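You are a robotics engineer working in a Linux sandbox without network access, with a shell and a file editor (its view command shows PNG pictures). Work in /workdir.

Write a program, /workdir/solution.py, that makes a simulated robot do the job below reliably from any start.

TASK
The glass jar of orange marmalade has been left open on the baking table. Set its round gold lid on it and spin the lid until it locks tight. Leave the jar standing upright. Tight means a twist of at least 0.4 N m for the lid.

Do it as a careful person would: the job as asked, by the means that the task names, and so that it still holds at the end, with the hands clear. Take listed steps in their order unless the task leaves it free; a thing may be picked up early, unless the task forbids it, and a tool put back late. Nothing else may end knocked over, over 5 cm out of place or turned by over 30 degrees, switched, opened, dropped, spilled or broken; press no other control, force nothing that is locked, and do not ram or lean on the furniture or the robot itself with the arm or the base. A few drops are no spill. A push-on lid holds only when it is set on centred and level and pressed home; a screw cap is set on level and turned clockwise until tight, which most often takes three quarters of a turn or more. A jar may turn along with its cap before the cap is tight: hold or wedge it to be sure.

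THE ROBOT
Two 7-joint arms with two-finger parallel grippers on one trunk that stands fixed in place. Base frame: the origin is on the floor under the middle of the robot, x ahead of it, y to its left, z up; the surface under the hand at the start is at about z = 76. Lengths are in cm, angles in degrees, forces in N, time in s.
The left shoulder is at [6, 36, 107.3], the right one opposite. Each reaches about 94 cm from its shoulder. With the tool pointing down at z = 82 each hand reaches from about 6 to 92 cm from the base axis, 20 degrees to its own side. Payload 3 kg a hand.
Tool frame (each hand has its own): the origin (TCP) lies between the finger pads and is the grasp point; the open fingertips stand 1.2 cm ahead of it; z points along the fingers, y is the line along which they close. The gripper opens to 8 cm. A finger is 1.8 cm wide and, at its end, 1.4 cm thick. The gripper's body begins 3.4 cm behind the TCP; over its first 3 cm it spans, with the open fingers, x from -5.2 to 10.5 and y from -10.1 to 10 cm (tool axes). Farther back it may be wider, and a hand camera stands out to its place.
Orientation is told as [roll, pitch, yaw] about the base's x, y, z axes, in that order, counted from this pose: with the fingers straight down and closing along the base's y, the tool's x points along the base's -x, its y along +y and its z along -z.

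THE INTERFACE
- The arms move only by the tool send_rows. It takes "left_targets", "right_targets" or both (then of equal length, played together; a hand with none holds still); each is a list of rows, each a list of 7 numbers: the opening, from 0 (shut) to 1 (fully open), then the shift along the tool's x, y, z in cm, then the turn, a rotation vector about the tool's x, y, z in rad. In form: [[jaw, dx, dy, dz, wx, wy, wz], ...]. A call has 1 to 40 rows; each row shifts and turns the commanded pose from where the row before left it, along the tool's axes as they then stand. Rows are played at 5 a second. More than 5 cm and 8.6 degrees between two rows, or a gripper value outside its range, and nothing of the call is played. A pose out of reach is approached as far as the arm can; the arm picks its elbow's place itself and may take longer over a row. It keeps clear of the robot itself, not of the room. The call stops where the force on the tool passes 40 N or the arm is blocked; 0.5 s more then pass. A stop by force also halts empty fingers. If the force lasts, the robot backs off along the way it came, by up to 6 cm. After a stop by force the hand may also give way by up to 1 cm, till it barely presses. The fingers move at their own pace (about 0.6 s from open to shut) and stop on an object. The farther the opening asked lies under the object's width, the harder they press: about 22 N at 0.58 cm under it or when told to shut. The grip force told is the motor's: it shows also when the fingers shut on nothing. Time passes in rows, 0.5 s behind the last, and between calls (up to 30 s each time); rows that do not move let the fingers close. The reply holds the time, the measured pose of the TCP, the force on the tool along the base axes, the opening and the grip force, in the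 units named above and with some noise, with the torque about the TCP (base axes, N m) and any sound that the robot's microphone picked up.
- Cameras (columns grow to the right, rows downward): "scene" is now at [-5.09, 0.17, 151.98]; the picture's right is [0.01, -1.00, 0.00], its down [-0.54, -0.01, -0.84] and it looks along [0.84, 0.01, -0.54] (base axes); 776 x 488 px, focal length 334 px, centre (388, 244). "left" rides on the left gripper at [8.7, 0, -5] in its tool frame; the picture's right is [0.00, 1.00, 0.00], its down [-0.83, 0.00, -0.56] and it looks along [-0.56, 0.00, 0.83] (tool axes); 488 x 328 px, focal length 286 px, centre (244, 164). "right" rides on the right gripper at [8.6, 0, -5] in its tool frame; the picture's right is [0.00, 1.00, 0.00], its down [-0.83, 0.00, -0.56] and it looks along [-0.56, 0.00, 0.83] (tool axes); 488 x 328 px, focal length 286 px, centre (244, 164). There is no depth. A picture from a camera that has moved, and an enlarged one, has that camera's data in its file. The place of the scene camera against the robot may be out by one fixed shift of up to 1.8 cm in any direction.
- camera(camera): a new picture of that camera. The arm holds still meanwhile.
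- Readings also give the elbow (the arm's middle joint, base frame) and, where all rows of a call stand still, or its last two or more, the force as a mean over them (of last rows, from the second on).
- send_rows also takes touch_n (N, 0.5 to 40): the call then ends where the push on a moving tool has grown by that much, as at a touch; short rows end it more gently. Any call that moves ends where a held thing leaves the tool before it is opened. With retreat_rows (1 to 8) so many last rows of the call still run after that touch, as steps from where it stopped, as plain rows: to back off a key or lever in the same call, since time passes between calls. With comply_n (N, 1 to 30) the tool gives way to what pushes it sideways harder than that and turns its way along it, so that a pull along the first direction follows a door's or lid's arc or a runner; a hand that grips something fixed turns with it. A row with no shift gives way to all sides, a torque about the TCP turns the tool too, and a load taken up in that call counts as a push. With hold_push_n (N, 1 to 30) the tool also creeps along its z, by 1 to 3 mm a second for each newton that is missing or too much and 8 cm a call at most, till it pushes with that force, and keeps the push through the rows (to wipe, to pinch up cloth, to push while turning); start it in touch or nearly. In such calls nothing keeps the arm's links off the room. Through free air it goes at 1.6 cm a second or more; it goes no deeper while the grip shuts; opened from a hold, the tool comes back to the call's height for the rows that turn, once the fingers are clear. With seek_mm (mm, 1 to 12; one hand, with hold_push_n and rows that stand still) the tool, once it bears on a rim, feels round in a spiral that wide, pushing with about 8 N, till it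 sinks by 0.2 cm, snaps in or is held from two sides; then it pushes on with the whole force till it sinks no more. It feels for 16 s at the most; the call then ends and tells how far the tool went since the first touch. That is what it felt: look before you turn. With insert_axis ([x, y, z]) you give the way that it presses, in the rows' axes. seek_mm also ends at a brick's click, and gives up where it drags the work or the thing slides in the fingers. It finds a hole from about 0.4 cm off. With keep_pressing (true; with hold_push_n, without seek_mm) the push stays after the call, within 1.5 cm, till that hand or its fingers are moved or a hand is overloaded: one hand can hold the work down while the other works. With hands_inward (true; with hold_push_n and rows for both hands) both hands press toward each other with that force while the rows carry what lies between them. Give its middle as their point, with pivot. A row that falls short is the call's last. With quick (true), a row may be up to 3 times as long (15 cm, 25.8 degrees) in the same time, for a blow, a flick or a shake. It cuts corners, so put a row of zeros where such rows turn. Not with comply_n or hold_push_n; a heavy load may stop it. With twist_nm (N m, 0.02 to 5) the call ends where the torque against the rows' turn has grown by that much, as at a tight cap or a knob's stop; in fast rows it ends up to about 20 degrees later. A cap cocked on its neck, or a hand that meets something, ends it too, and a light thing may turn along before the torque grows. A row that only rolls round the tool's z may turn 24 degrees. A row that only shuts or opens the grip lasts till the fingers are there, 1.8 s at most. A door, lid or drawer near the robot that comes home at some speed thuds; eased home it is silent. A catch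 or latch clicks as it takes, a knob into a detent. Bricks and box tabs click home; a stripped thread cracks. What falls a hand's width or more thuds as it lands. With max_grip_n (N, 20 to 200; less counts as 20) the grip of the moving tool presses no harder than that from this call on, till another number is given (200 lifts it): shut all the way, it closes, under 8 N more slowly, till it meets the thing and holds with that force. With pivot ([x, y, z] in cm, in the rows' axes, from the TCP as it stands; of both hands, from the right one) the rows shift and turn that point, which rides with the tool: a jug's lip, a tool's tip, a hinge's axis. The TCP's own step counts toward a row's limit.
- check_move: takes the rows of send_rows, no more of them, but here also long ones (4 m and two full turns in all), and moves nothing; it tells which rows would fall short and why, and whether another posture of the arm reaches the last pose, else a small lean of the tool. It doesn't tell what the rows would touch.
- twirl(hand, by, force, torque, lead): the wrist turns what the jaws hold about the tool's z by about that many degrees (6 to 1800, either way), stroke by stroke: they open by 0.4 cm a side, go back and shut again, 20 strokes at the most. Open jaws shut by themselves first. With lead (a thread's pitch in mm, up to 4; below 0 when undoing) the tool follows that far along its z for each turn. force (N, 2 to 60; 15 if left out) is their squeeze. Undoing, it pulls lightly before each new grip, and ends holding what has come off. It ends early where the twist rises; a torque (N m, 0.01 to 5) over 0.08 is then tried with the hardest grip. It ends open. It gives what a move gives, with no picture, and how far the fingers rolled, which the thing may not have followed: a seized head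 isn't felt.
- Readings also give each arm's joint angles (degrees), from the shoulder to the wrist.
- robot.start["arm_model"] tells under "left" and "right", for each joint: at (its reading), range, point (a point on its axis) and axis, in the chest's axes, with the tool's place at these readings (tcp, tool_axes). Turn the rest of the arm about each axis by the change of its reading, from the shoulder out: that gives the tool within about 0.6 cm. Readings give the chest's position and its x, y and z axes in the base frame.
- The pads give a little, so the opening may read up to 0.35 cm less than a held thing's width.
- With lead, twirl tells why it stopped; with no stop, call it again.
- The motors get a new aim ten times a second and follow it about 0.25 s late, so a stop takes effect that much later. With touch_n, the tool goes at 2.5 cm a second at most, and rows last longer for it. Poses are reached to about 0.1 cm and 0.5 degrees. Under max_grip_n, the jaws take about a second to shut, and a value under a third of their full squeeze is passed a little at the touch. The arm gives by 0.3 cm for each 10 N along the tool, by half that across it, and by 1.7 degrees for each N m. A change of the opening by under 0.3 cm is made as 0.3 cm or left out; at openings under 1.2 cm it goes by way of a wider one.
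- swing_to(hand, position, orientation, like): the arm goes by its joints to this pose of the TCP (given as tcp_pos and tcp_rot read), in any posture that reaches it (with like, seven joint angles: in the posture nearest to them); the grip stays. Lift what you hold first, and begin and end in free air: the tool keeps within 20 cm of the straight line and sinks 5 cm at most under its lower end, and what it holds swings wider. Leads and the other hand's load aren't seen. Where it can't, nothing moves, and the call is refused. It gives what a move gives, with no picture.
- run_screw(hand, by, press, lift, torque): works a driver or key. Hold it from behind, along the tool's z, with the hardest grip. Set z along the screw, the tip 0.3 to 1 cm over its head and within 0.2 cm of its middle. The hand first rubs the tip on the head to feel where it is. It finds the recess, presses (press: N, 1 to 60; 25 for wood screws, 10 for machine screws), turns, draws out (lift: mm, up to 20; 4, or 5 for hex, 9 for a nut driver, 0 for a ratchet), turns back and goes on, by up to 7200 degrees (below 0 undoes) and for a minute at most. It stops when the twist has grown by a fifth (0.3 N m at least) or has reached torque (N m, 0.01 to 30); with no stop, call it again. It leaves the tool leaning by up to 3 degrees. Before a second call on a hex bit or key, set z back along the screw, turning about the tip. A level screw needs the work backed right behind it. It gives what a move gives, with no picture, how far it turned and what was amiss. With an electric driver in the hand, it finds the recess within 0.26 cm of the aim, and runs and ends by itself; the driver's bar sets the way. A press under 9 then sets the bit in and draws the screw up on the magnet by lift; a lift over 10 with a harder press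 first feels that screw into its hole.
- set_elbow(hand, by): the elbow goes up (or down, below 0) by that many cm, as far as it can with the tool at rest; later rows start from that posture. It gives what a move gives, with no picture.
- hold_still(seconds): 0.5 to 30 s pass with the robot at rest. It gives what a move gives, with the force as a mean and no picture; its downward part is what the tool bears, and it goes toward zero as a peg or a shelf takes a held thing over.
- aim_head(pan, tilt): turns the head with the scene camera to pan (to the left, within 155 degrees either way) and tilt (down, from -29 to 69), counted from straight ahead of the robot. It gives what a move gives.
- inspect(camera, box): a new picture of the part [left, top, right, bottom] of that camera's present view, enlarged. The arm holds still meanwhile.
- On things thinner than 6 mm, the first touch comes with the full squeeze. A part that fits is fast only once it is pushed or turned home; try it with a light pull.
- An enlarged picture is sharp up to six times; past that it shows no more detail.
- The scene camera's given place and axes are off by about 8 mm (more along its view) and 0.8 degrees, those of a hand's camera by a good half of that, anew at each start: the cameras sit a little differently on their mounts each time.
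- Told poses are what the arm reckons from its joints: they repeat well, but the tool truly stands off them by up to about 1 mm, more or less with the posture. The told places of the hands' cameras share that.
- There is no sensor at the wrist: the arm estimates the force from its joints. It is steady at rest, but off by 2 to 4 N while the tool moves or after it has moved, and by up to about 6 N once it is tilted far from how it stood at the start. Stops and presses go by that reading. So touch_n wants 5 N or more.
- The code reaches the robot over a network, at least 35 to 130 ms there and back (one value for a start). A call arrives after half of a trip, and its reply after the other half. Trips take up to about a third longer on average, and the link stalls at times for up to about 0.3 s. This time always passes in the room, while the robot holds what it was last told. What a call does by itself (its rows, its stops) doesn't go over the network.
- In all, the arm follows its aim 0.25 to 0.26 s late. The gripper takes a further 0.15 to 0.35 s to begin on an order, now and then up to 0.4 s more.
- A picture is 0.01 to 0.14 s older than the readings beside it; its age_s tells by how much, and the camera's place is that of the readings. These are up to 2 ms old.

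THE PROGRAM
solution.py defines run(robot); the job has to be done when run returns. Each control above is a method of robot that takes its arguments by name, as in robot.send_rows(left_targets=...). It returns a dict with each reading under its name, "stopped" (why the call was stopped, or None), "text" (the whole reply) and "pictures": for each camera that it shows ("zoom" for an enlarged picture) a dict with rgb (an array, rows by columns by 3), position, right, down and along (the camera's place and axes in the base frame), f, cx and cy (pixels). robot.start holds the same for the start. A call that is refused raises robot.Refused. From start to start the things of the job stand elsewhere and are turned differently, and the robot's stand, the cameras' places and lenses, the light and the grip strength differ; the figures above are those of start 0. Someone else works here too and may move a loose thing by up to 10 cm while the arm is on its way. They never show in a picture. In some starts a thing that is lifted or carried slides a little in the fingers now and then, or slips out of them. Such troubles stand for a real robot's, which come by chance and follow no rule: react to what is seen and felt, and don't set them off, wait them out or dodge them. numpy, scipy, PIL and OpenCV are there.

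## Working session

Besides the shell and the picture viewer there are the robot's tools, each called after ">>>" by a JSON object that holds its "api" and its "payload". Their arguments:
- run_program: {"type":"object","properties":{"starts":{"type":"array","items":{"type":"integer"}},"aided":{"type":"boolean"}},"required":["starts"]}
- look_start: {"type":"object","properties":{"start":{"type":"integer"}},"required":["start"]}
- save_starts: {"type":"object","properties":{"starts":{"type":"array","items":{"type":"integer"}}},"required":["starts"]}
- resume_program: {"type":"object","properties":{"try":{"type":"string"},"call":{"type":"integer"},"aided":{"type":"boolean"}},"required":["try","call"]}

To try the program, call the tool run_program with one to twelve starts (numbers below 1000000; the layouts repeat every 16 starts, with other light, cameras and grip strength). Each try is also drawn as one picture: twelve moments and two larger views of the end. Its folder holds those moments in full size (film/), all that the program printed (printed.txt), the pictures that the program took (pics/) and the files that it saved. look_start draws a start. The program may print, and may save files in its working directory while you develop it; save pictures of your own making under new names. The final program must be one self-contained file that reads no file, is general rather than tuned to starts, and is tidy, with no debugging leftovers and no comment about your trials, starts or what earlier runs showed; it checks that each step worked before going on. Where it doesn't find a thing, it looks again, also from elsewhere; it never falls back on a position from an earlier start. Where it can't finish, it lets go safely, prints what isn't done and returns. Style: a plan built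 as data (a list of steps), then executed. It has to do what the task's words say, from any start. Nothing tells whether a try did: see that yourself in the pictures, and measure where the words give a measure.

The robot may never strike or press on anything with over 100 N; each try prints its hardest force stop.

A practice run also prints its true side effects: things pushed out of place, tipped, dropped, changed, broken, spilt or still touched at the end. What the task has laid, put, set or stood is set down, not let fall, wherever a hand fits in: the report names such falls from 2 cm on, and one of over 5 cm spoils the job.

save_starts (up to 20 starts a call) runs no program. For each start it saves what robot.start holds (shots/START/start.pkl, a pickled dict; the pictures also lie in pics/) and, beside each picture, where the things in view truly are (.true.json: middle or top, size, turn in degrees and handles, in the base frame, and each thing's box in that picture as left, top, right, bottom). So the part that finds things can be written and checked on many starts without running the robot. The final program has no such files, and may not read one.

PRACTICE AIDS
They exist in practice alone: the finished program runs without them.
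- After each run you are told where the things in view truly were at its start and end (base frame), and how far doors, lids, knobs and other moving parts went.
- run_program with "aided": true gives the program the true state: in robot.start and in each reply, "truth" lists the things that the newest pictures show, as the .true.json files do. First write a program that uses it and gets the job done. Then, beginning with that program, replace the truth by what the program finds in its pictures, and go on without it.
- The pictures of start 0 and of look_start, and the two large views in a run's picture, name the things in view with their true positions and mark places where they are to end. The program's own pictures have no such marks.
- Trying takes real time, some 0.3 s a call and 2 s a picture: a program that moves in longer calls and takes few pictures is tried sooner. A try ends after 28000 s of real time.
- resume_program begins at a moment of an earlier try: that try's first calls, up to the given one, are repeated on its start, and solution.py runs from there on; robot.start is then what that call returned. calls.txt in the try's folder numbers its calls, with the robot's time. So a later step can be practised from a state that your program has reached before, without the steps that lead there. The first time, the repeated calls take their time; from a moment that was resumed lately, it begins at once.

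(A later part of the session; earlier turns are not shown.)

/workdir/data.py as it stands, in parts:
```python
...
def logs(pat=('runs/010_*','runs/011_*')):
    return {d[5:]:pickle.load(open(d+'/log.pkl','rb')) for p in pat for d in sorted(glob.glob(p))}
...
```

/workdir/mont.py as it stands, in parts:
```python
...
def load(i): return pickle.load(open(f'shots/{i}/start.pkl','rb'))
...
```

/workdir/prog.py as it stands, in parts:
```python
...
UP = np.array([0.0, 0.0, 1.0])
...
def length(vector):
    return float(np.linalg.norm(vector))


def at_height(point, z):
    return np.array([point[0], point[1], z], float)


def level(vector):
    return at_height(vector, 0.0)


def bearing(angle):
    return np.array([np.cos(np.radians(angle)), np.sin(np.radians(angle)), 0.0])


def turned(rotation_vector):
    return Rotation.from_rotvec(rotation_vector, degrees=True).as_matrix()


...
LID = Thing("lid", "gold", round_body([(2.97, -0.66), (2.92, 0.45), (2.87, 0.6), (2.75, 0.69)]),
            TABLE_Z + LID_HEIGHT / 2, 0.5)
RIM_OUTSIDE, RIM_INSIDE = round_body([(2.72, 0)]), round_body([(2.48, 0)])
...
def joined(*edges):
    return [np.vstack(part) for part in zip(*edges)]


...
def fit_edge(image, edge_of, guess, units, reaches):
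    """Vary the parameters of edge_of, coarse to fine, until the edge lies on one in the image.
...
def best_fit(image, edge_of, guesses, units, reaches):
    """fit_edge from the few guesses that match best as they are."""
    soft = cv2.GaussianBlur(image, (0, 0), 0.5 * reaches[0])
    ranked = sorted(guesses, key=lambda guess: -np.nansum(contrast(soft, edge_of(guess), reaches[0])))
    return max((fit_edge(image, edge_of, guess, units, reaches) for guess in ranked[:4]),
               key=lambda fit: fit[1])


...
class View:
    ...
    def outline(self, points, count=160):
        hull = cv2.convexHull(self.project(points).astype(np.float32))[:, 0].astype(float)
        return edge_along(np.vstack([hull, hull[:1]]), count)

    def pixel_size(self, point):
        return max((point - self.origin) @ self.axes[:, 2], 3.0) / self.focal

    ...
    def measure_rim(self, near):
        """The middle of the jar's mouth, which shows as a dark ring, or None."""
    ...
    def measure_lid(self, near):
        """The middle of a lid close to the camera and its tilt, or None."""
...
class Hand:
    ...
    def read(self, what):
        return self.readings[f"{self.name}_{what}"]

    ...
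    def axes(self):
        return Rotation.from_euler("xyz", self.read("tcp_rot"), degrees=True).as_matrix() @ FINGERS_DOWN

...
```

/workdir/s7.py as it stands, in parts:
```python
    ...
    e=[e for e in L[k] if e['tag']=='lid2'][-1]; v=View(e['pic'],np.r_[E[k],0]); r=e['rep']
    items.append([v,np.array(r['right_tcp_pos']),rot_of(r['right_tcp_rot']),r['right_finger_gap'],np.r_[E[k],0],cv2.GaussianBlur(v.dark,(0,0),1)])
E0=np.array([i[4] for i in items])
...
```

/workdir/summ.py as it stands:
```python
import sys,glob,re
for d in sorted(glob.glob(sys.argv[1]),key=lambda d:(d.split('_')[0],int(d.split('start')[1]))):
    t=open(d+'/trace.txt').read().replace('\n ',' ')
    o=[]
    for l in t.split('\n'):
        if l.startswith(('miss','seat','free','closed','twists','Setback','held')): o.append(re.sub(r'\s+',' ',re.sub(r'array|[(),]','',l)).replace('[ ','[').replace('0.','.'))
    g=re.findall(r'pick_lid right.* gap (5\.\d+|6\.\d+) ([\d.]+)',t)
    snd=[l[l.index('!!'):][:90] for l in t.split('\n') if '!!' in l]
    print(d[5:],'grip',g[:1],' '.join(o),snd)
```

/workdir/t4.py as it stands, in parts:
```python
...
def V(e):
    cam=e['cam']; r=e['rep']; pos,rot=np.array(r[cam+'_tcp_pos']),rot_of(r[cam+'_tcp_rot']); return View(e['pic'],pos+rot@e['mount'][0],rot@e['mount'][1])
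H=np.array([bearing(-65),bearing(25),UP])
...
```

```bash
cd /workdir && cp prog.py prog_v1.py && time python t4.py && python summ.py 'runs/016_*' | cut -c1-520 && cat runs/016_start1001/trace.txt | cut -c1-200
```

```text
014_start16 [ 0.01  0.08 -0.07] 0.46 [ 0.03 -0.04 -0.03] 0.45 [ 0.04  0.04 -0.02] 0.46
014_start17 [-0.07  0.04  0.02] 0.50 [-0.17  0.03  0.04] 0.52 [-0.07  0.    0.02] 0.53 [-0.07 -0.    0.02] 0.54
014_start18 [ 0.01 -0.01 -0.14] 0.39 [-0.05 -0.    0.04] 0.41
014_start19 [-0.05  0.1  -0.01] 0.51 [-0.1   0.15 -0.01] 0.50 [-0.02  0.09 -0.01] 0.49
lid [-0.09623934  0.09985463  0.15270685] 0.5939412236874279
015_start20 [ 0.15 -0.06  0.06] 0.59 [ 0.17 -0.06  0.05] 0.59
015_start21 [-0.02 -0.07  0.  ] 0.53 [-0.02 -0.07 -0.  ] 0.53
015_start22 [-0.02  0.06 -0.  ] 0.66 [-0.02  0.03 -0.02] 0.72 [-0.    0.02 -0.02] 0.65 [-0.01  0.03 -0.02] 0.66
015_start23 [-0.14  0.08  0.03] 0.58 [-0.1  -0.01 -0.04] 0.64 [-0.13 -0.01  0.  ] 0.61
015_start24 [-0.01  0.04  0.01] 0.73 [-0.08  0.   -0.01] 0.72 [-0.09 -0.01 -0.02] 0.73
015_start25 [0.   0.01 0.04] 0.60 [-0.02 -0.03  0.01] 0.60 [-0.02 -0.03  0.02] 0.64
015_start26 [ 0.09 -0.05 -0.02] 0.51 [ 0.07 -0.07 -0.02] 0.51
015_start27 [0.04 0.   0.05] 0.68 [0.04 0.   0.05] 0.70
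015_start28 [0.03 0.06 0.02] 0.51 [0.03 0.05 0.02] 0.55
015_start29 [0.08 0.04 0.02] 0.53 [0.06 0.04 0.02] 0.55
015_start30 [0.03 0.01 0.1 ] 0.50 [ 0.02 -0.    0.1 ] 0.53
015_start31 [ 0.03 -0.03  0.05] 0.52 [-0.04 -0.    0.04] 0.53
016_start2002 [ 0.07 -0.02 -0.18] 0.48 [ 0.07 -0.02 -0.19] 0.45
lid [ 0.03752908 -0.01794053 -0.00010771] 0.6600886953743734
016_start1001 grip [('5.94', '26.6')] miss [.03 -.18 -.54] 1.4 miss [.03 -.04 .05] 1.7 miss [. .05 .01] 1.7 seat [-.01 -. .02] 1.2 free [-. -. .01] 1.0 twists [.52 .65 .7 .8 .9 ] closed [-.06 .02 -.26] 1.3 []
016_start2002 grip [('5.94', '40.1')] miss [.04 -.01 -.48] 1.0 miss [.03 -.01 .02] .7 seat [-.01 .03 .19] .9 free [-.02 .03 .19] .7 twists [.45 .66 .72 .73 .78 .81 .88 1.32] closed [-.04 .04 -.1 ] .6 []
016_start3003 grip [('5.98', '29.2')] miss [.04 .05 -.64] 1.0 miss [.04 .02 .01] 1.2 seat [-. .03 . ] 1.2 free [. .01 -.01] 1.0 twists [.59 .84 .69 .57 .52 .63 .54 .89 .84 .82 .81 .76 .68 .86 1.02] closed [.09 -.32 -.32] 1.0 []
016_start4004 grip [('5.93', '29.7')] miss [. -.16 -.25] 1.1 miss [.05 .08 -.07] 1.0 miss [-.01 -.06 .04] 1.3 miss [-.02 -.05 .03] 1.4 miss [-.03 .05 .03] 1.1 miss [.06 .06 -.08] 1.2 seat [-.01 .03 .02] 1.2 free [-.01 .02 .02] 1.1 twists [.44 .72 .68 .72 .78 .8 .83 .82 1.32] closed [-.03 .05 -.31] 1.3 []
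016_start5005 grip [('5.92', '39.2')] miss [.12 -.22 -.23] 1.2 miss [.02 . .01] 1.0 seat [-.03 .03 .04] 1.4 free [-.03 -. .02] 1.2 twists [.6 .57 .56 .6 .68 .72 .7 .68 1.35] closed [-.04 -.02 -.24] 1.3 []
016_start6006 grip [('5.94', '44.2')] miss [.14 -.1 -.59] 1.4 miss [-.06 .02 -.01] 1.4 miss [.05 . -.04] 1.5 seat [-.03 .03 .06] 1.3 free [-.02 .05 .06] 1.0 twists [.43 .52 .54 .56 .67 .64 .74 .66 1.12] closed [-.02 .05 -.18] 1.1 []
016_start7007 grip [('5.95', '24.7')] miss [.04 -.01 -.55] .4 miss [.04 -.02 .02] .5 seat [-. .01 .01] .9 free [. .01 -.01] .8 twists [.53 .62 .56 .61 .64 .64 .6 .62 .53 .46 .42 .4 .36 .25 .2 .41 .68 .72] closed [.01 .04 -.29] .9 []
016_start8008 grip [('5.94', '28.5')] miss [-.06 -.02 -.46] 2.0 miss [-.02 -.07 -.03] 2.3 miss [.01 .03 .06] 2.1 seat [. .04 .04] 1.8 free [-.03 .02 .02] 1.3 twists [.46 .5 .68 .72 .69 .72 .68 1.03] closed [-.02 .11 -.26] 1.7 []
016_start9010 grip [('5.95', '29.6')] miss [.05 -.12 -.39] 1.4 miss [-.01 -.02 -.01] 1.1 seat [.01 .05 .03] 1.4 free [.01 .03 . ] 1.1 twists [.66 .62 .74 .7 .79 .72 .84 .72 .91] closed [-.06 .1 -.27] 1.1 []
016_start10011 grip [('5.92', '34.9')] miss [-.01 -.14 -.46] 1.1 miss [. -.07 -. ] .7 miss [-.01 .02 -.03] .6 seat [.01 .01 . ] 1.0 free [.01 -. -.01] .8 twists [.56 .6 .64 .64 .77 .69 .44 .57 .8 .82 .82 .8 1.02] closed [.15 -.24 -.32] 1.0 []
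016_start11012 grip [('5.95', '29.6')] miss [-.09 -.22 -.21] 2.2 miss [.02 -.02 -. ] 2.0 seat [-. .02 .05] 1.5 free [-.02 .03 .04] 1.2 twists [.48 .5 .47 .51 .59 .66 .64 .69 .76 .88 .74 .74 .76 .66 .59 .56 .53 .25] closed [.01 .14 -.25] 1.2 []
016_start12016 grip [('6.0', '38.7')] miss [.02 .17 -.1 ] 1.5 miss [. -.11 -.04] .1 miss [-.04 .03 -.02] .1 miss [-.04 .04 -.02] .2 miss [-. -.05 -.01] .2 miss [.01 .07 -.01] .1 seat [-. .03 .01] .4 free [-. -.01 -. ] .4 twists [.47 .54 .57 .59 .72 .75 .8 .72 .72 1.33] closed [.02 -.01 -.3 ] .7 []
t=1.2 survey left [53.97, 24.01, 105.97] [0.1, -0.1, 0.0] F [-0.6, 0.8, 0.1] gap 8.0 0.1  
t=2.9 survey right [53.97, -16.0, 105.99] [-0.1, -0.1, -0.1] F [0.9, -0.3, -0.4] gap 8.0 0.1  
# 0 survey left []
# 1 survey right []
# 2 survey left []
# 3 survey right []
t=8.1 hold_jar left [61.39, 17.18, 103.99] [112.9, 89.7, -131.9] F [-1.5, -3.2, -2.0] gap 8.0 0.1  
t=9.4 hold_jar left [61.36, 17.16, 93.03] [164.0, 89.9, -80.9] F [-2.8, -2.1, -1.4] gap 8.0 0.1  
# 4 hold_jar left []
t=10.7 hold_jar left [61.51, 16.03, 83.02] [-98.9, 89.6, 16.0] F [-3.1, -1.6, -2.0] gap 8.0 0.0  
# 5 hold_jar left []
t=11.8 hold_jar left [64.09, 10.72, 81.57] [20.7, 89.7, 135.4] F [-2.9, -1.4, -1.5] gap 8.0 0.1  
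# 6 hold_jar left []
t=12.7 hold_jar left [64.71, 9.51, 81.54] [151.4, 90.0, -93.4] F [-3.0, -2.7, -1.7] gap 8.0 0.0  
t=15.3 hold_jar/close_on_jar left [66.89, 4.8, 81.62] [131.0, 90.0, -113.8] F [-3.1, -1.8, -1.3] gap 8.0 0.0  
t=17.2 hold_jar/close_on_jar left [66.89, 4.8, 81.65] [147.7, 90.0, -97.4] F [-3.0, -1.9, -1.8] gap 6.98 27.0  
# 7 hold_jar/close_on_jar/see_rim left []
t=21.1 pick_lid right [75.43, -13.77, 96.92] [0.3, 0.0, 115.5] F [-1.1, 0.1, 0.0] gap 8.0 0.0  
t=21.8 pick_lid right [75.43, -13.78, 97.05] [-0.3, -0.1, 114.8] F [-1.2, 1.2, -1.2] gap 8.0 0.0  
# 8 pick_lid right []
t=22.9 pick_lid right [73.32, -8.16, 97.04] [0.2, 0.0, 114.7] F [0.1, -0.5, 0.3] gap 8.0 0.1  
t=24.4 pick_lid right [73.19, -7.98, 82.01] [-0.2, -0.2, 115.3] F [-0.4, 0.1, 0.4] gap 8.0 0.2  
# 9 pick_lid right []
t=25.3 pick_lid right [72.96, -8.08, 80.69] [-0.2, 0.3, 114.8] F [0.6, -0.1, 1.3] gap 8.0 0.1  
t=27.1 pick_lid right [73.03, -8.11, 77.46] [0.3, 0.0, 114.8] F [-0.5, 0.5, 0.5] gap 8.0 0.1  
t=28.8 pick_lid right [73.03, -8.11, 77.45] [0.3, 0.0, 114.8] F [-0.6, 0.5, 0.4] gap 5.94 26.6  
t=30.8 pick_lid right [73.11, -8.17, 89.93] [0.3, 0.0, 114.8] F [-0.3, 0.4, -0.2] gap 5.94 27.6  
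# 10 seat_lid/see_rim left []
# 11 seat_lid right []
t=33.0 seat_lid right [67.11, 4.31, 90.02] [-0.1, 0.0, 115.2] F [-0.1, 0.4, 0.0] gap 5.94 27.3  
# 12 seat_lid right []
t=34.3 seat_lid right [67.09, 4.35, 88.59] [-0.1, -0.1, 115.2] F [0.4, 0.2, 0.9] gap 5.94 27.1  
# 13 seat_lid left []
miss [ 0.03 -0.18 -0.54] 1.4
t=35.4 seat_lid right [67.08, 4.24, 87.98] [-0.1, -0.1, 115.2] F [-0.1, 0.9, 0.8] gap 5.94 27.2  
# 14 seat_lid left []
miss [ 0.03 -0.04  0.05] 1.7
t=36.3 seat_lid right [67.11, 4.13, 88.03] [-0.1, -0.1, 115.2] F [-0.3, 0.3, 0.5] gap 5.94 26.3  
# 15 seat_lid left []
miss [0.   0.05 0.01] 1.7
t=38.8 seat_lid right [67.14, 4.18, 87.02] [0.1, -0.1, 115.2] F [0.0, -0.1, 4.3] gap 5.94 26.4  
# 16 seat_lid left []
seat (array([-0.01, -0.  ,  0.02]), 1.2)
t=40.5 seat_lid right [67.13, 4.18, 87.02] [0.0, -0.1, 115.2] F [-0.4, 0.2, -0.4] gap 7.34 0.0  
# 17 seat_lid left []
free (array([-0.  , -0.  ,  0.01]), 1.0)
t=41.4 spin_lid/regrip_lid right [67.14, 4.18, 87.03] [-0.1, -0.1, 115.2] F [0.0, 0.1, -0.3] gap 7.34 0.1  
t=43.4 spin_lid/regrip_lid right [67.03, 4.37, 87.09] [0.0, -0.1, 165.0] F [-0.2, 1.1, -0.2] gap 7.34 0.0  
t=45.1 spin_lid/regrip_lid right [67.02, 4.32, 87.08] [0.1, -0.1, 164.9] F [-0.8, 0.9, -0.2] gap 5.97 26.7  
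t=54.6 spin_lid right [67.11, 4.33, 86.96] [-0.1, -0.1, 65.2] F [2.5, 1.1, -0.2] gap 5.97 27.1  
t=55.8 spin_lid/regrip_lid right [67.03, 4.4, 87.14] [0.0, 0.2, 64.8] F [0.1, 0.5, 0.1] gap 7.37 0.0  
t=59.0 spin_lid/regrip_lid right [67.16, 4.33, 87.15] [0.1, 0.2, 165.1] F [-0.7, -0.1, 0.0] gap 7.37 0.1  
t=59.7 spin_lid/regrip_lid right [67.03, 4.29, 86.93] [-0.2, -0.2, 164.8] F [-0.1, 1.0, -0.6] gap 7.37 0.2  
t=61.2 spin_lid/regrip_lid right [67.04, 4.31, 86.93] [0.0, -0.3, 164.9] F [-1.6, -1.5, 0.4] gap 6.0 26.9  
t=67.6 spin_lid right [67.11, 4.35, 86.81] [0.0, 0.1, 64.6] F [2.6, 0.5, 0.3] gap 6.0 27.0  
t=68.7 spin_lid/regrip_lid right [67.08, 4.36, 86.94] [0.0, 0.1, 64.6] F [0.3, 0.4, -0.3] gap 7.4 0.0  
t=71.9 spin_lid/regrip_lid right [67.16, 4.43, 87.12] [0.2, -0.2, 164.9] F [0.5, 0.4, -0.2] gap 7.4 0.1  
t=72.6 spin_lid/regrip_lid right [67.15, 4.3, 86.91] [-0.2, 0.3, 164.8] F [0.4, 1.8, -0.1] gap 7.4 0.0  
t=74.4 spin_lid/regrip_lid right [67.11, 4.3, 86.84] [-0.1, 0.3, 164.8] F [0.1, 0.1, 0.1] gap 6.03 27.5  
t=78.7 spin_lid right [67.06, 4.31, 86.77] [-0.5, 0.1, 104.6] F [-0.1, 0.1, -0.7] gap 6.03 26.7  STOP stopped in row 16 (right hand): the torque grew by the amount asked; the commanded pose is now the
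t=79.9 tighten_lid/regrip_lid right [67.06, 4.3, 86.77] [-0.4, 0.1, 105.1] F [-0.4, -0.4, -1.3] gap 7.33 0.1  
t=81.4 tighten_lid/regrip_lid right [67.05, 4.29, 86.93] [0.2, -0.1, 140.7] F [-0.2, -0.2, -1.7] gap 7.33 0.0  
t=83.2 tighten_lid/regrip_lid right [67.07, 4.31, 86.93] [0.2, 0.0, 140.6] F [-0.7, 0.5, 0.0] gap 5.96 27.0  
t=84.1 tighten_lid right [67.06, 4.32, 86.94] [0.4, 0.0, 139.6] F [-2.4, -1.7, -0.8] gap 5.96 26.7  
t=85.1 tighten_lid right [67.05, 4.3, 86.93] [0.4, 0.1, 137.8] F [-3.4, -1.4, 0.5] gap 5.96 26.3  
t=86.0 tighten_lid right [67.06, 4.29, 86.93] [0.4, 0.1, 136.0] F [-2.6, -1.1, 0.5] gap 5.95 26.4  
t=87.0 tighten_lid right [67.05, 4.26, 86.94] [0.2, 0.2, 133.7] F [-0.7, 0.2, -1.0] gap 5.95 26.3  
t=88.0 tighten_lid right [67.06, 4.27, 86.93] [0.3, 0.2, 131.9] F [-0.1, -0.5, -0.8] gap 5.95 26.4  
twists [0.52 0.65 0.7  0.8  0.9 ]
t=89.1 tighten_lid right [67.1, 4.29, 86.96] [0.2, -0.3, 130.4] F [0.5, 1.5, -0.3] gap 7.95 0.0  
t=90.3 tighten_lid right [67.12, 4.28, 97.33] [0.2, -0.3, 130.4] F [-1.4, 0.4, -0.6] gap 7.95 0.1  
# 18 tighten_lid left []
closed (array([-0.06,  0.02, -0.26]), 1.3)
t=91.2 let_go right [67.11, 4.3, 97.29] [0.2, -0.3, 130.4] F [-1.4, 0.6, -0.3] gap 7.95 0.0  
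t=92.2 let_go right [67.06, 4.35, 104.0] [0.2, -0.3, 130.3] F [-0.1, 0.5, -0.9] gap 7.95 0.1  
t=96.2 let_go right [54.03, -15.88, 105.99] [-0.2, -0.2, 0.1] F [-0.3, 1.3, -0.1] gap 7.95 0.1  
t=97.3 let_go left [66.83, 4.81, 81.65] [150.8, 89.8, -95.4] F [-3.7, -0.5, -2.5] gap 7.97 0.1  
t=99.1 let_go left [63.25, 13.05, 81.69] [157.4, 89.8, -88.7] F [-2.6, -2.9, -2.1] gap 7.97 0.0  
t=101.0 let_go left [63.21, 13.12, 103.99] [108.2, 89.9, -137.9] F [-2.5, -1.6, -2.2] gap 7.97 0.1  
Done.
real	0m10.701s
user	0m9.388s
sys	0m0.248s
```

```bash
cd /workdir && cat > t5.py <<'E'
from t4 import *
L=logs(('runs/014_*','runs/015_*','runs/016_*'))
for k in L:
    o=[]
    for e in [e for e in L[k] if e['tag'].endswith('see_rim')][-2:]:
        v=V(e); near=at_height(np.array(e['rep']['left_tcp_pos'])+.7*bearing(-65),86.3)
        def ring(shift):
            middle = near + v.axes @ shift
            pixels, normals = v.outline(RIM_INSIDE + middle, 120)
            return joined(v.outline(RIM_OUTSIDE + middle), (pixels, -normals))
        p=v.measure_rim(near); m=v.match
        fits=[]
        for dz in (-.2,-.1,0,.1,.2):
          for da in (-.1,0,.1):
            g=(p-near+dz*UP+da*bearing(-65))@v.axes
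            s,mm=fit_edge(v.dark,ring,g,v.pixel_size(near)*np.array([1,1,2]),[1.5,1.5]); fits.append((mm,near+v.axes@s))
        mm,q=max(fits,key=lambda f:f[0])
        o.append('z %.2f m %.2f -> %s z %.2f m %.2f |'%(p[2]-86.3,m,(H@(q-p)).round(2),q[2]-86.3,mm))
    print(k,*o)
E
time python t5.py
```

```text
014_start16 z -0.03 m 0.45 -> [-0.  0.  0.] z -0.03 m 0.45 | z -0.02 m 0.46 -> [-0. -0.  0.] z -0.02 m 0.46 |
014_start17 z 0.02 m 0.53 -> [-0.  0.  0.] z 0.02 m 0.53 | z 0.02 m 0.54 -> [0. 0. 0.] z 0.02 m 0.54 |
014_start18 z -0.14 m 0.39 -> [-0.05  0.01  0.18] z 0.03 m 0.40 | z 0.04 m 0.41 -> [-0.  0.  0.] z 0.04 m 0.41 |
014_start19 z -0.01 m 0.50 -> [-0.  0.  0.] z -0.01 m 0.50 | z -0.01 m 0.49 -> [-0. -0.  0.] z -0.01 m 0.49 |
015_start20 z 0.06 m 0.59 -> [ 0. -0. -0.] z 0.05 m 0.59 | z 0.05 m 0.59 -> [-0. -0.  0.] z 0.05 m 0.59 |
015_start21 z 0.00 m 0.53 -> [ 0. -0. -0.] z 0.00 m 0.53 | z -0.00 m 0.53 -> [-0.  0. -0.] z -0.00 m 0.53 |
015_start22 z -0.02 m 0.65 -> [ 0.  0. -0.] z -0.02 m 0.65 | z -0.02 m 0.66 -> [-0.  0.  0.] z -0.02 m 0.66 |
015_start23 z -0.04 m 0.64 -> [-0.  0.  0.] z -0.04 m 0.64 | z 0.00 m 0.61 -> [ 0.  0. -0.] z 0.00 m 0.61 |
015_start24 z -0.01 m 0.72 -> [-0.  0.  0.] z -0.01 m 0.72 | z -0.02 m 0.73 -> [-0.  0.  0.] z -0.02 m 0.73 |
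015_start25 z 0.01 m 0.60 -> [-0.  0.  0.] z 0.02 m 0.60 | z 0.02 m 0.64 -> [ 0. -0. -0.] z 0.02 m 0.64 |
015_start26 z -0.02 m 0.51 -> [-0. -0.  0.] z -0.02 m 0.51 | z -0.02 m 0.51 -> [-0. -0.  0.] z -0.02 m 0.51 |
015_start27 z 0.05 m 0.68 -> [ 0.  0. -0.] z 0.05 m 0.68 | z 0.05 m 0.70 -> [-0. -0.  0.] z 0.06 m 0.70 |
015_start28 z 0.02 m 0.51 -> [ 0. -0. -0.] z 0.02 m 0.51 | z 0.02 m 0.55 -> [-0. -0.  0.] z 0.02 m 0.55 |
015_start29 z 0.02 m 0.53 -> [ 0. -0. -0.] z 0.02 m 0.53 | z 0.02 m 0.55 -> [-0.03  0.02  0.  ] z 0.02 m 0.55 |
015_start30 z 0.10 m 0.50 -> [ 0. -0.  0.] z 0.10 m 0.50 | z 0.10 m 0.53 -> [-0.  0. -0.] z 0.10 m 0.53 |
015_start31 z 0.05 m 0.52 -> [ 0. -0. -0.] z 0.05 m 0.52 | z 0.04 m 0.53 -> [ 0.  0. -0.] z 0.04 m 0.53 |
016_start1001 z 0.01 m 0.58 -> [-0. -0.  0.] z 0.01 m 0.58 | z 0.00 m 0.61 -> [-0. -0.  0.] z 0.00 m 0.61 |
016_start10011 z 0.01 m 0.61 -> [ 0. -0. -0.] z 0.01 m 0.61 | z 0.04 m 0.58 -> [ 0. -0. -0.] z 0.04 m 0.58 |
016_start11012 z -0.02 m 0.76 -> [-0. -0.  0.] z -0.02 m 0.76 | z -0.02 m 0.76 -> [ 0. -0. -0.] z -0.02 m 0.76 |
016_start12016 z 0.02 m 0.44 -> [-0.  0.  0.] z 0.02 m 0.44 | z 0.03 m 0.43 -> [ 0. -0. -0.] z 0.03 m 0.43 |
016_start2002 z -0.18 m 0.48 -> [-0.05  0.02  0.18] z -0.00 m 0.48 | z -0.19 m 0.45 -> [-0.05  0.02  0.18] z -0.01 m 0.49 |
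016_start3003 z 0.07 m 0.57 -> [ 0. -0. -0.] z 0.07 m 0.57 | z 0.11 m 0.50 -> [-0. -0.  0.] z 0.11 m 0.50 |
016_start4004 z 0.06 m 0.56 -> [ 0.  0. -0.] z 0.06 m 0.56 | z 0.06 m 0.58 -> [ 0. -0. -0.] z 0.06 m 0.58 |
016_start5005 z -0.05 m 0.50 -> [ 0.  0. -0.] z -0.05 m 0.50 | z -0.05 m 0.52 -> [ 0.  0. -0.] z -0.05 m 0.52 |
016_start6006 z -0.08 m 0.71 -> [-0. -0.  0.] z -0.08 m 0.71 | z -0.08 m 0.70 -> [-0.  0. -0.] z -0.08 m 0.70 |
016_start7007 z 0.06 m 0.58 -> [ 0.  0. -0.] z 0.06 m 0.58 | z 0.06 m 0.57 -> [-0. -0.  0.] z 0.06 m 0.57 |
016_start8008 z -0.00 m 0.52 -> [-0.  0.  0.] z -0.00 m 0.52 | z 0.00 m 0.54 -> [ 0.  0. -0.] z 0.00 m 0.54 |
016_start9010 z -0.03 m 0.58 -> [ 0. -0. -0.] z -0.03 m 0.58 | z -0.02 m 0.59 -> [ 0. -0. -0.] z -0.02 m 0.59 |
real	0m32.551s
user	0m28.735s
sys	0m0.336s
```

```bash
cd /workdir && cat kin.py && python - <<'E'
import pickle,numpy as np,glob,re
s=pickle.load(open(sorted(glob.glob('shots/*/start.pkl'))[0],'rb'))
m=s['arm_model']['right']
print({k:(v if k!='joints' else None) for k,v in m.items()} if isinstance(m,dict) else m)
for j in (m['joints'] if 'joints' in m else []): print(j)
g=[]
for d in sorted(glob.glob('runs/01[1456]_*')):
    try: t=open(d+'/trace.txt').read()
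    except: continue
    a=re.findall(r' right .* gap (5\.9\d*|6\.0\d*) ([\d.]+)',t); b=re.findall(r' left .* gap (6\.[89]\d*|7\.[01]\d*) ([\d.]+)',t)
    g.append((d[9:],a[0][1] if a else None,b[0][1] if b else None))
print(g)
E
```

```text
import pickle, numpy as np
from lib0 import *
from scipy.optimize import least_squares
S=pickle.load(open('shots/0/start.pkl','rb')); M=S['arm_model']; C=np.array([0,0,107.3])
def fk(h,q):
    m=M[h]; R=np.eye(3); t=np.zeros(3); pts=[];axs=[]
    for i in range(7):
        p=np.array(m['point'][i]); a=np.array(m['axis'][i]); a=a/np.linalg.norm(a)
        pts.append(R@p+t+C); axs.append(R@a)
        Q=Rot.from_rotvec(a*np.radians(q[i]-m['at'][i])).as_matrix()
        t=R@(p-Q@p)+t; R=R@Q
    return R@np.array(m['tcp'])+t+C, R@np.array(m['tool_axes']).T, pts, axs
def track(h,q,p,R,n=20):
    p0,Ra,_,_=fk(h,q); w=Rot.from_matrix(Ra.T@R).as_rotvec(); q=np.array(q,float); rg=np.array(M[h]['range'])
    for k in range(1,n+1):
        pk=p0+(np.array(p)-p0)*k/n; Rk=Ra@Rot.from_rotvec(w*k/n).as_matrix()
        for it in range(6):
            pp,RR,pts,axs=fk(h,q)
            e=np.r_[pk-pp,30*Rot.from_matrix(Rk@RR.T).as_rotvec()]
            J=np.array([np.r_[np.cross(a,pp-c),30*a] for c,a in zip(pts,axs)]).T
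            q=np.clip(q+np.degrees(J.T@np.linalg.solve(J@J.T+np.eye(6),e)),rg[:,0],rg[:,1])
    return q,np.linalg.norm(e)
if __name__=='__main__':
    np.set_printoptions(precision=0,suppress=True,linewidth=200)
    for hd in (-90,-70,-50,-30):
        q0,_=track('left',M['left']['at'],[62,35,100],side(hd))
        for xy in ((55,10),(61,-6),(73,-1),(60,27),(79,32),(66,5)):
            q,_=track('left',q0,[*xy,95],side(hd)); q,e=track('left',q,[*xy,81.6],side(hd))
            p,R,pts,axs=fk('left',q)
            print(hd,xy,q,round(e,1),'elbow',pts[3],'wrist',pts[4],'ax6',np.round(axs[5]*10))
{'at': [5.54, -8.35, 5.05, 126.55, 0.85, 61.72, 10.17], 'range': [[-164.0, 164.0], [-99.0, 99.0], [-164.0, 164.0], [6.0, 174.0], [-164.0, 164.0], [-33.0, 179.0], [-209.0, 119.0]], 'point': [[6.0, -36.0, 0.0], [6.0, -36.0, 0.0], [1.43, -36.44, 31.27], [9.46, -34.94, 32.46], [46.58, -28.17, 21.56], [46.58, -28.17, 21.56], [55.25, -26.62, 10.87]], 'axis': [[0.0, 0.0, 1.0], [-0.0965, 0.9953, 0.0], [-0.1445, -0.014, 0.9894], [-0.1829, 0.9831, -0.0128], [0.8673, 0.1552, -0.473], [-0.176, 0.9844, 0.0003], [0.0008, 0.0004, -1.0]], 'slides': [False, False, False, False, False, False, False], 'tcp': [55.26, -26.61, 0.87], 'tool_axes': [[-1.0, 0.0006, -0.0008], [0.0006, 1.0, 0.0004], [0.0008, 0.0004, -1.0]]}
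[('start0', '21.7', '22.1'), ('start11', '37.7', '38.4'), ('start12', '21.0', '21.6'), ('start13', '42.5', '42.8'), ('start14', '26.4', '26.4'), ('start15', '27.7', '28.1'), ('start3', '24.9', '25.5'), ('start4', '32.0', '32.6'), ('start5', '27.9', '28.0'), ('start7', '33.9', '34.3'), ('start8', '40.9', '41.3'), ('start9', '24.6', '25.0'), ('start16', '35.0', '35.1'), ('start17', '29.1', '29.2'), ('start18', '24.2', '24.1'), ('start19', '38.9', '38.8'), ('start20', '33.8', '32.4'), ('start21', '35.7', '35.0'), ('start22', '27.0', '26.6'), ('start23', '42.9', '42.6'), ('start24', '29.3', '28.4'), ('start25', '39.8', '40.0'), ('start26', '42.2', '41.7'), ('start27', '41.5', '40.7'), ('start28', '23.9', '23.8'), ('start29', '43.5', '43.7'), ('start30', '39.2', '39.4'), ('start31', '21.8', '21.9'), ('start1001', '26.6', '27.0'), ('start10011', '34.9', '34.7'), ('start11012', '29.6', '29.9'), ('start12016', '38.7', '38.9'), ('start2002', '40.1', '40.3'), ('start3003', '29.2', '29.2'), ('start4004', '29.7', '29.6'), ('start5005', '39.2', '39.0'), ('start6006', '44.2', '43.9'), ('start7007', '24.7', '24.7'), ('start8008', '28.5', '28.1'), ('start9010', '29.6', '30.2')]
```

```bash
cd /workdir && python summ.py 'runs/01[45]_*' | grep -E 'start(18|28|31) ' | cut -c1-600; grep -A0 -E 'spin_lid right|tighten_lid right' runs/015_start31/trace.txt | cut -c1-190 | head -30; python kin.py; ls runs/015_start31; python - <<'E'
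import pickle
L=pickle.load(open('/workdir/runs/015_start31/log.pkl','rb'))
for e in L: print(e['tag'],e['cam'],{k:(v['centre'],v['yaw'],v['tilt']) for k,v in e['truth'].items()})
E
```

```text
014_start18 grip [('5.95', '24.2')] miss [.01 .01 -.57] 1.5 miss [. -. .02] 1.9 seat [-.01 .01 .01] 1.6 free [-.03 .01 .01] 1.2 twists [.5 .58 .59 .67 .6 .62 .67 .72 .7 .78 .72 .66 .52 .52 .52 .55 .5 .44] closed [. -.04 -.26] 1.5 []
015_start28 grip [('5.95', '23.9')] miss [-.11 -.05 -.49] 1.5 miss [-.04 .05 -.05] 1.3 miss [.09 -.04 -.07] 1.4 miss [-.04 .05 .06] 1.3 miss [-. -.07 .05] 1.4 miss [-.03 .04 -.05] 1.4 seat [-.04 .01 .02] 1.5 free [-.04 . .02] 1.3 twists [.49 .57 .6 .64 .68 .7 .72 .62 .62 .59 .52 .55 .42 .37 .36 .34 .25 .28] closed [-.02 .07 -.27] 1.3 []
015_start31 grip [('5.95', '21.8')] miss [.15 -.06 -.55] .4 miss [-.02 .01 .01] .4 seat [.01 . -. ] 1.1 free [.02 .01 -. ] 1.1 twists [.54 .59 .6 .76 .76 .79 .78 .73 .83 .77 .77 .64 .64 .54 .55 .55 .53 .46] closed [-.06 -.03 -.32] 1.0 []
t=53.3 spin_lid right [64.62, 6.7, 87.06] [-0.1, -0.2, 65.0] F [1.4, 1.2, 0.1] gap 5.98 22.1  
--
t=66.0 spin_lid right [64.6, 6.75, 87.02] [-0.2, -0.1, 64.8] F [3.7, -0.3, 2.1] gap 6.0 22.0  
--
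t=76.8 spin_lid right [64.55, 6.79, 86.99] [-0.7, -0.2, 108.2] F [0.0, 1.6, 1.0] gap 6.0 21.8  STOP stopped in row 15 (right hand): the torque grew by the amount asked; the commanded pose is
--
t=82.3 tighten_lid right [64.55, 6.68, 86.97] [0.1, 0.0, 139.2] F [-1.3, -1.6, 1.4] gap 5.95 22.4  
t=83.4 tighten_lid right [64.56, 6.65, 86.97] [0.1, 0.0, 137.1] F [-0.7, -1.6, 1.1] gap 5.98 22.3  
t=84.4 tighten_lid right [64.55, 6.65, 86.97] [0.1, 0.0, 135.3] F [-0.2, -1.2, 1.1] gap 5.98 22.1  
t=85.5 tighten_lid right [64.56, 6.67, 86.97] [0.0, 0.1, 133.4] F [0.1, -1.3, 1.0] gap 5.98 22.2  
t=86.5 tighten_lid right [64.56, 6.66, 86.97] [0.1, 0.0, 131.5] F [-0.1, -1.4, 1.4] gap 5.98 22.0  
t=87.5 tighten_lid right [64.56, 6.66, 86.97] [0.1, 0.0, 129.3] F [0.0, -1.3, 2.1] gap 5.98 21.7  
t=88.6 tighten_lid right [64.54, 6.68, 86.97] [0.0, 0.0, 127.4] F [0.6, -0.3, 1.8] gap 6.0 22.1  
t=89.6 tighten_lid right [64.54, 6.69, 86.97] [-0.2, 0.1, 125.5] F [0.5, -0.9, 1.9] gap 6.0 22.0  
t=90.7 tighten_lid right [64.54, 6.69, 86.97] [-0.1, 0.2, 123.7] F [-0.1, -1.4, 1.4] gap 6.0 21.7  
t=91.7 tighten_lid right [64.53, 6.69, 86.97] [-0.1, 0.2, 121.6] F [-0.7, -0.9, 2.0] gap 6.0 22.4  
t=92.8 tighten_lid right [64.54, 6.67, 86.97] [-0.1, 0.3, 119.3] F [0.5, -0.8, 2.2] gap 6.02 22.4  
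t=93.8 tighten_lid right [64.54, 6.67, 86.97] [-0.1, 0.0, 117.3] F [0.7, -1.1, 1.7] gap 6.05 22.2  
t=94.9 tighten_lid right [64.53, 6.74, 86.95] [0.0, 0.0, 115.4] F [0.0, -0.6, 0.6] gap 6.05 22.3  
t=95.9 tighten_lid right [64.55, 6.69, 86.95] [0.0, -0.1, 113.3] F [-1.2, -1.1, 0.9] gap 6.05 22.3  
t=97.0 tighten_lid right [64.55, 6.69, 86.95] [-0.1, -0.1, 111.1] F [-1.1, -2.2, -0.3] gap 6.05 21.7  
t=98.0 tighten_lid right [64.55, 6.69, 86.96] [-0.1, -0.1, 108.8] F [-1.0, -2.2, -0.2] gap 6.05 21.8  
t=99.1 tighten_lid right [64.55, 6.69, 86.96] [-0.1, 0.0, 106.9] F [-1.2, -1.3, 0.5] gap 6.02 22.5  
t=100.1 tighten_lid right [64.54, 6.69, 86.96] [-0.1, -0.1, 105.0] F [-0.9, -0.8, 0.7] gap 6.0 21.8  
--
t=101.4 tighten_lid right [64.54, 6.7, 86.96] [-0.1, -0.1, 104.0] F [-0.6, -0.7, 0.0] gap 7.99 0.1  
t=102.6 tighten_lid right [64.5, 6.75, 97.31] [-0.1, -0.1, 103.9] F [-1.0, -0.3, 0.2] gap 7.99 0.1  
-90 (55, 10) [ -4.  44.  11. 119.  91.  82.  16.] 0.0 elbow [ 34.  36. 124.] wrist [53. 31. 90.] ax6 [-10.  -0.  -3.]
-90 (61, -6) [  9.  55.  16.  98. 101.  70.  24.] 0.0 elbow [ 36.  29. 119.] wrist [57. 15. 90.] ax6 [-9. -0. -4.]
-90 (73, -1) [ 6. 68. 13. 73. 91. 74. 39.] 0.0 elbow [ 38.  31. 112.] wrist [67. 20. 88.] ax6 [-8. -0. -6.]
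-90 (60, 27) [-16.  49.   3. 108.  76.  93.  23.] 0.0 elbow [ 34.  44. 122.] wrist [57. 48. 90.] ax6 [-9. -0. -4.]
-90 (79, 32) [-16.  82.   4.  45.  78. 100.  53.] 0.0 elbow [ 37.  44. 103.] wrist [72. 53. 87.] ax6 [-6. -0. -8.]
-90 (66, 5) [ 1. 56. 12. 95. 92. 78. 28.] 0.0 elbow [ 37.  34. 118.] wrist [62. 26. 89.] ax6 [-9. -0. -5.]
-70 (55, 10) [ -3.  40.  12. 130. 115.  78.   6.] 0.0 elbow [ 33.  36. 126.] wrist [47. 29. 90.] ax6 [-9. -3. -1.]
-70 (61, -6) [ 10.  50.  18. 108. 127.  65.   9.] 0.0 elbow [ 34.  28. 122.] wrist [53. 13. 90.] ax6 [-9. -3. -2.]
-70 (73, -1) [  8.  60.  14.  87. 115.  63.  24.] 0.0 elbow [ 37.  30. 116.] wrist [63. 17. 90.] ax6 [-9. -3. -4.]
-70 (60, 27) [-15.  43.   3. 122.  96.  86.  15.] 0.0 elbow [ 33.  43. 125.] wrist [51. 46. 90.] ax6 [-9. -3. -3.]
-70 (79, 32) [-14.  64.   3.  77.  94.  84.  38.] 0.0 elbow [ 37.  44. 114.] wrist [67. 50. 89.] ax6 [-7. -3. -6.]
-70 (66, 5) [  2.  50.  13. 108. 115.  70.  16.] 0.0 elbow [ 35.  33. 122.] wrist [57. 24. 90.] ax6 [-9. -3. -3.]
-50 (55, 10) [  1.  38.  13. 138. 141.  81.  -3.] 0.0 elbow [ 32.  34. 127.] wrist [42. 26. 90.] ax6 [-8. -6.  1.]
-50 (61, -6) [ 14.  48.  19. 114. 155.  67.  -4.] 0.0 elbow [ 33.  27. 123.] wrist [48. 10. 90.] ax6 [-8. -6.  1.]
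-50 (73, -1) [ 11.  55.  14.  95. 144.  58.   7.] 0.0 elbow [ 36.  28. 119.] wrist [59. 14. 90.] ax6 [-8. -6. -1.]
-50 (60, 27) [-13.  39.   4. 132. 120.  83.   7.] 0.0 elbow [ 32.  41. 127.] wrist [46. 42. 90.] ax6 [-8. -6. -1.]
-50 (79, 32) [-12.  56.   3.  94. 115.  73.  26.] 0.0 elbow [ 36.  42. 118.] wrist [63. 45. 89.] ax6 [-7. -6. -4.]
-50 (66, 5) [  5.  46.  14. 115. 143.  69.   3.] 0.0 elbow [ 34.  32. 123.] wrist [52. 21. 90.] ax6 [-8. -6. -1.]
-30 (55, 10) [ -9.  41.  28. 142. 164.  84. -17.] 0.1 elbow [ 32.  36. 126.] wrist [38. 23. 90.] ax6 [-5. -8.  3.]
-30 (61, -6) [-17.  72.  53. 115. 163.  68. -45.] 0.0 elbow [ 38.  39. 113.] wrist [46. 10. 88.] ax6 [-4. -6.  7.]
-30 (73, -1) [ -4.  61.  35.  98. 164.  57. -22.] 0.0 elbow [ 37.  33. 116.] wrist [57. 12. 90.] ax6 [-5. -8.  4.]
-30 (60, 27) [ -8.  36.   5. 140. 146.  85.  -0.] 0.0 elbow [ 31.  39. 128.] wrist [42. 37. 90.] ax6 [-5. -9.  0.]
-30 (79, 32) [ -8.  51.   4. 103. 141.  67.  14.] 0.0 elbow [ 36.  40. 121.] wrist [60. 41. 90.] ax6 [-5. -8. -2.]
-30 (66, 5) [ -7.  50.  30. 119. 164.  69. -18.] 0.1 elbow [ 35.  35. 122.] wrist [49. 18. 90.] ax6 [-5. -8.  3.]
calls.txt
film
film.png
log.pkl
pics
printed.txt
solution.py
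trace.txt
survey left {'jam jar': ([64.7, 6.8, 81.1], 65.0, 0), 'lid': ([78.0, -8.0, 76.7], -90.0, 0)}
survey right {'jam jar': ([64.7, 6.8, 81.1], 65.0, 0), 'lid': ([78.0, -8.0, 76.7], -90.0, 0)}
survey left {'jam jar': ([64.7, 6.8, 81.1], 65.0, 0), 'lid': ([78.0, -8.0, 76.7], -90.0, 0)}
survey right {'jam jar': ([64.7, 6.8, 81.1], 65.0, 0), 'lid': ([78.0, -8.0, 76.7], -90.0, 0)}
hold_jar left {'jam jar': ([64.7, 6.8, 81.1], 65.0, 0), 'lid': ([78.0, -8.0, 76.7], -90.0, 0)}
hold_jar left {'jam jar': ([64.7, 6.8, 81.1], 65.0, 0), 'lid': ([78.0, -8.0, 76.7], -90.0, 0)}
hold_jar left {'jam jar': ([64.7, 6.8, 81.1], 65.0, 0), 'lid': ([78.0, -8.0, 76.7], -90.0, 0)}
hold_jar/close_on_jar/see_rim left {'jam jar': ([64.6, 6.8, 81.1], 65.0, 0), 'lid': ([78.0, -8.0, 76.7], -90.0, 0)}
pick_lid right {'jam jar': ([64.6, 6.8, 81.1], 65.0, 0), 'lid': ([78.0, -8.0, 76.7], -90.0, 0)}
pick_lid right {'jam jar': ([64.6, 6.7, 81.1], 65.0, 0), 'lid': ([78.0, -8.0, 76.7], -90.0, 0)}
seat_lid/see_rim left {'jam jar': ([64.6, 6.7, 81.1], 65.0, 0), 'lid': ([78.1, -8.0, 89.5], -90.0, 0)}
seat_lid right {'jam jar': ([64.6, 6.7, 81.1], 65.0, 0), 'lid': ([78.1, -8.0, 89.4], -90.0, 0)}
seat_lid right {'jam jar': ([64.6, 6.7, 81.1], 65.0, 0), 'lid': ([64.7, 6.8, 89.3], -90.0, 0)}
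seat_lid left {'jam jar': ([64.6, 6.7, 81.1], 65.0, 0), 'lid': ([64.5, 6.8, 87.9], -90.0, 1)}
seat_lid left {'jam jar': ([64.6, 6.7, 81.1], 65.0, 0), 'lid': ([64.6, 6.7, 87.3], -90.0, 1)}
seat_lid left {'jam jar': ([64.6, 6.7, 81.2], 65.0, 0), 'lid': ([64.6, 6.7, 86.2], -90.0, 0)}
seat_lid left {'jam jar': ([64.6, 6.7, 81.2], 65.0, 0), 'lid': ([64.6, 6.7, 86.2], -90.0, 0)}
tighten_lid left {'jam jar': ([64.5, 6.7, 81.1], 64.0, 0), 'lid': ([64.5, 6.7, 85.9], -1.0, 0)}
```

```bash
cd /workdir && cat > t6.py <<'E'
from t4 import *
import re
L=logs(('runs/014_*','runs/015_*','runs/016_*'))
rng=np.random.default_rng(0)
def ml(self, near):
    def edge(pose):
        tilt = turned(level(pose[3:])) if len(pose) > 3 else np.eye(3)
        return self.outline(LID.shape @ tilt.T + near + self.axes @ pose[:3])
    units = self.pixel_size(near) * np.array([1, 1, 2, 25, 25])
    g=[np.array(s)@self.axes for s in product((-.6,0,.6),repeat=3)]
    shift, _ = best_fit(self.gold, edge, g, units[:3], [24, 12, 6])
    pose, mg = fit_edge(self.gold, edge, [*shift, 0, 0], units, [6, 4])
    pose, match = fit_edge(self.yellow, edge, pose, units, [3, 1.5, 1.5])
    self.match = match; self.mg=mg
    return (near + self.axes @ pose[:3], length(pose[3:]))
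for k in L:
    e=[e for e in L[k] if e['tag']=='seat_lid/see_rim'][-1]; v=V(e); rim=v.measure_rim(at_height(np.array(e['rep']['left_tcp_pos'])+.7*bearing(-65),86.3))
    p,t=ml(v,rim+.3*UP); o='none: m %.2f g %.2f d %.1f t %.0f |'%(v.match,v.mg,length(p-rim),t)
    ee=[e for e in L[k] if e['tag'] in('seat_lid','tighten_lid') and e['cam']=='left']
    for e in (ee[0],ee[-2],ee[-1]):
        v=V(e); near=np.array(e['rep']['right_tcp_pos'])-.8*UP if e is ee[0] else rim
        c,t=v.measure_lid(near); m=v.match; bad=[0,0]
        for i in range(2):
            off=rng.normal(size=3); off*=1.0/length(off)
            r=v.measure_lid(c+off); bad[0]+= r is None or length(r[0]-c)>.06
            r=ml(v,c+off); bad[1]+= length(r[0]-c)>.06
        o+=' m %.2f g %.2f bad %s |'%(m,v.mg,[int(b) for b in bad])
    print(k,o)
E
time python t6.py; grep -h 'pick_lid right' runs/01[456]*/trace.txt | grep -o '\[[-0-9.]*, [-0-9.]*, [-0-9.]*\] F' | awk '{printf "%d\n", $3+0.5}' | sort -n | uniq -c | awk '{printf "%s:%s ",$2,$1}'
```

```text
014_start16 none: m 0.29 g 0.19 d 15.4 t 42 | m 0.47 g 0.73 bad [0, 0] | m 0.57 g 0.79 bad [0, 0] | m 0.62 g 0.78 bad [0, 0] |
014_start17 none: m 0.22 g 0.05 d 24.7 t 16 | m 0.47 g 0.77 bad [0, 0] | m 0.57 g 0.82 bad [0, 0] | m 0.66 g 0.83 bad [0, 0] |
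014_start18 none: m 0.16 g 0.19 d 1.6 t 13 | m 0.42 g 0.74 bad [0, 0] | m 0.55 g 0.76 bad [0, 0] | m 0.61 g 0.79 bad [0, 0] |
014_start19 none: m 0.30 g 0.41 d 44.9 t 11 | m 0.42 g 0.75 bad [0, 0] | m 0.56 g 0.82 bad [0, 0] | m 0.64 g 0.83 bad [0, 0] |
015_start20 none: m 0.39 g 0.44 d 26.5 t 34 | m 0.49 g 0.81 bad [0, 0] | m 0.65 g 0.82 bad [0, 0] | m 0.68 g 0.81 bad [0, 0] |
015_start21 none: m 0.45 g 0.48 d 39.4 t 51 | m 0.49 g 0.75 bad [0, 0] | m 0.64 g 0.80 bad [0, 0] | m 0.40 g 0.78 bad [1, 2] |
015_start22 none: m 0.31 g 0.49 d 16.6 t 7 | m 0.50 g 0.77 bad [2, 0] | m 0.56 g 0.81 bad [0, 0] | m 0.64 g 0.81 bad [0, 0] |
015_start23 none: m 0.45 g 0.46 d 48.9 t 20 | m 0.43 g 0.75 bad [0, 0] | m 0.62 g 0.85 bad [0, 0] | m 0.65 g 0.85 bad [0, 0] |
015_start24 none: m 0.03 g 0.04 d 3.7 t 2 | m 0.45 g 0.77 bad [0, 0] | m 0.53 g 0.83 bad [0, 0] | m 0.62 g 0.82 bad [0, 0] |
015_start25 none: m 0.16 g 0.18 d 43.0 t 68 | m 0.42 g 0.77 bad [0, 0] | m 0.56 g 0.83 bad [0, 0] | m 0.63 g 0.83 bad [0, 0] |
015_start26 none: m 0.39 g 0.48 d 29.0 t 25 | m 0.46 g 0.75 bad [0, 0] | m 0.58 g 0.80 bad [0, 0] | m 0.62 g 0.83 bad [0, 0] |
015_start27 none: m 0.34 g 0.33 d 18.7 t 29 | m 0.42 g 0.74 bad [0, 0] | m 0.55 g 0.80 bad [0, 0] | m 0.63 g 0.81 bad [0, 0] |
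015_start28 none: m 0.38 g 0.51 d 104.5 t 23 | m 0.45 g 0.77 bad [0, 0] | m 0.54 g 0.82 bad [0, 0] | m 0.63 g 0.82 bad [0, 0] |
015_start29 none: m 0.22 g 0.18 d 18.1 t 30 | m 0.45 g 0.78 bad [0, 0] | m 0.60 g 0.85 bad [0, 0] | m 0.70 g 0.85 bad [0, 0] |
015_start30 none: m 0.36 g 0.44 d 48.2 t 20 | m 0.46 g 0.77 bad [0, 0] | m 0.50 g 0.81 bad [0, 0] | m 0.62 g 0.81 bad [0, 0] |
015_start31 none: m 0.47 g 0.43 d 61.6 t 31 | m 0.47 g 0.76 bad [0, 0] | m 0.58 g 0.84 bad [0, 0] | m 0.68 g 0.82 bad [0, 0] |
016_start1001 none: m 0.22 g 0.21 d 17.8 t 8 | m 0.44 g 0.76 bad [0, 0] | m 0.54 g 0.79 bad [0, 0] | m 0.63 g 0.79 bad [0, 0] |
016_start10011 none: m 0.59 g 0.49 d 15.6 t 32 | m 0.43 g 0.75 bad [0, 0] | m 0.60 g 0.86 bad [0, 0] | m 0.64 g 0.86 bad [0, 0] |
016_start11012 none: m 0.03 g 0.14 d 1.3 t 9 | m 0.56 g 0.82 bad [0, 0] | m 0.62 g 0.86 bad [0, 0] | m 0.69 g 0.86 bad [0, 0] |
016_start12016 none: m 0.31 g 0.45 d 111.2 t 72 | m 0.48 g 0.78 bad [0, 0] | m 0.60 g 0.82 bad [0, 0] | m 0.63 g 0.83 bad [0, 0] |
016_start2002 none: m 0.27 g 0.24 d 14.4 t 16 | m 0.45 g 0.72 bad [0, 0] | m 0.58 g 0.80 bad [0, 0] | m 0.64 g 0.82 bad [0, 0] |
016_start3003 none: m 0.58 g 0.51 d 13.1 t 31 | m 0.44 g 0.77 bad [0, 0] | m 0.59 g 0.83 bad [0, 0] | m 0.61 g 0.84 bad [0, 0] |
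016_start4004 none: m 0.24 g 0.08 d 35.6 t 36 | m 0.50 g 0.77 bad [0, 0] | m 0.59 g 0.82 bad [0, 0] | m 0.65 g 0.82 bad [0, 0] |
016_start5005 none: m 0.30 g 0.13 d 19.4 t 24 | m 0.50 g 0.80 bad [0, 0] | m 0.59 g 0.84 bad [0, 0] | m 0.68 g 0.85 bad [0, 0] |
016_start6006 none: m 0.35 g 0.39 d 100.2 t 33 | m 0.50 g 0.78 bad [0, 0] | m 0.64 g 0.84 bad [0, 0] | m 0.69 g 0.82 bad [0, 0] |
016_start7007 none: m 0.36 g 0.04 d 17.5 t 50 | m 0.54 g 0.80 bad [0, 0] | m 0.62 g 0.85 bad [0, 0] | m 0.70 g 0.85 bad [0, 0] |
016_start8008 none: m 0.35 g 0.47 d 74.2 t 28 | m 0.44 g 0.77 bad [0, 0] | m 0.53 g 0.80 bad [0, 0] | m 0.59 g 0.81 bad [0, 0] |
016_start9010 none: m 0.46 g 0.52 d 28.1 t 30 | m 0.48 g 0.76 bad [0, 0] | m 0.62 g 0.84 bad [0, 0] | m 0.67 g 0.85 bad [0, 0] |
100:8 114:1 115:177 116:6 120:16 175:16 
real	1m15.417s
user	1m11.232s
sys	0m0.469s
```

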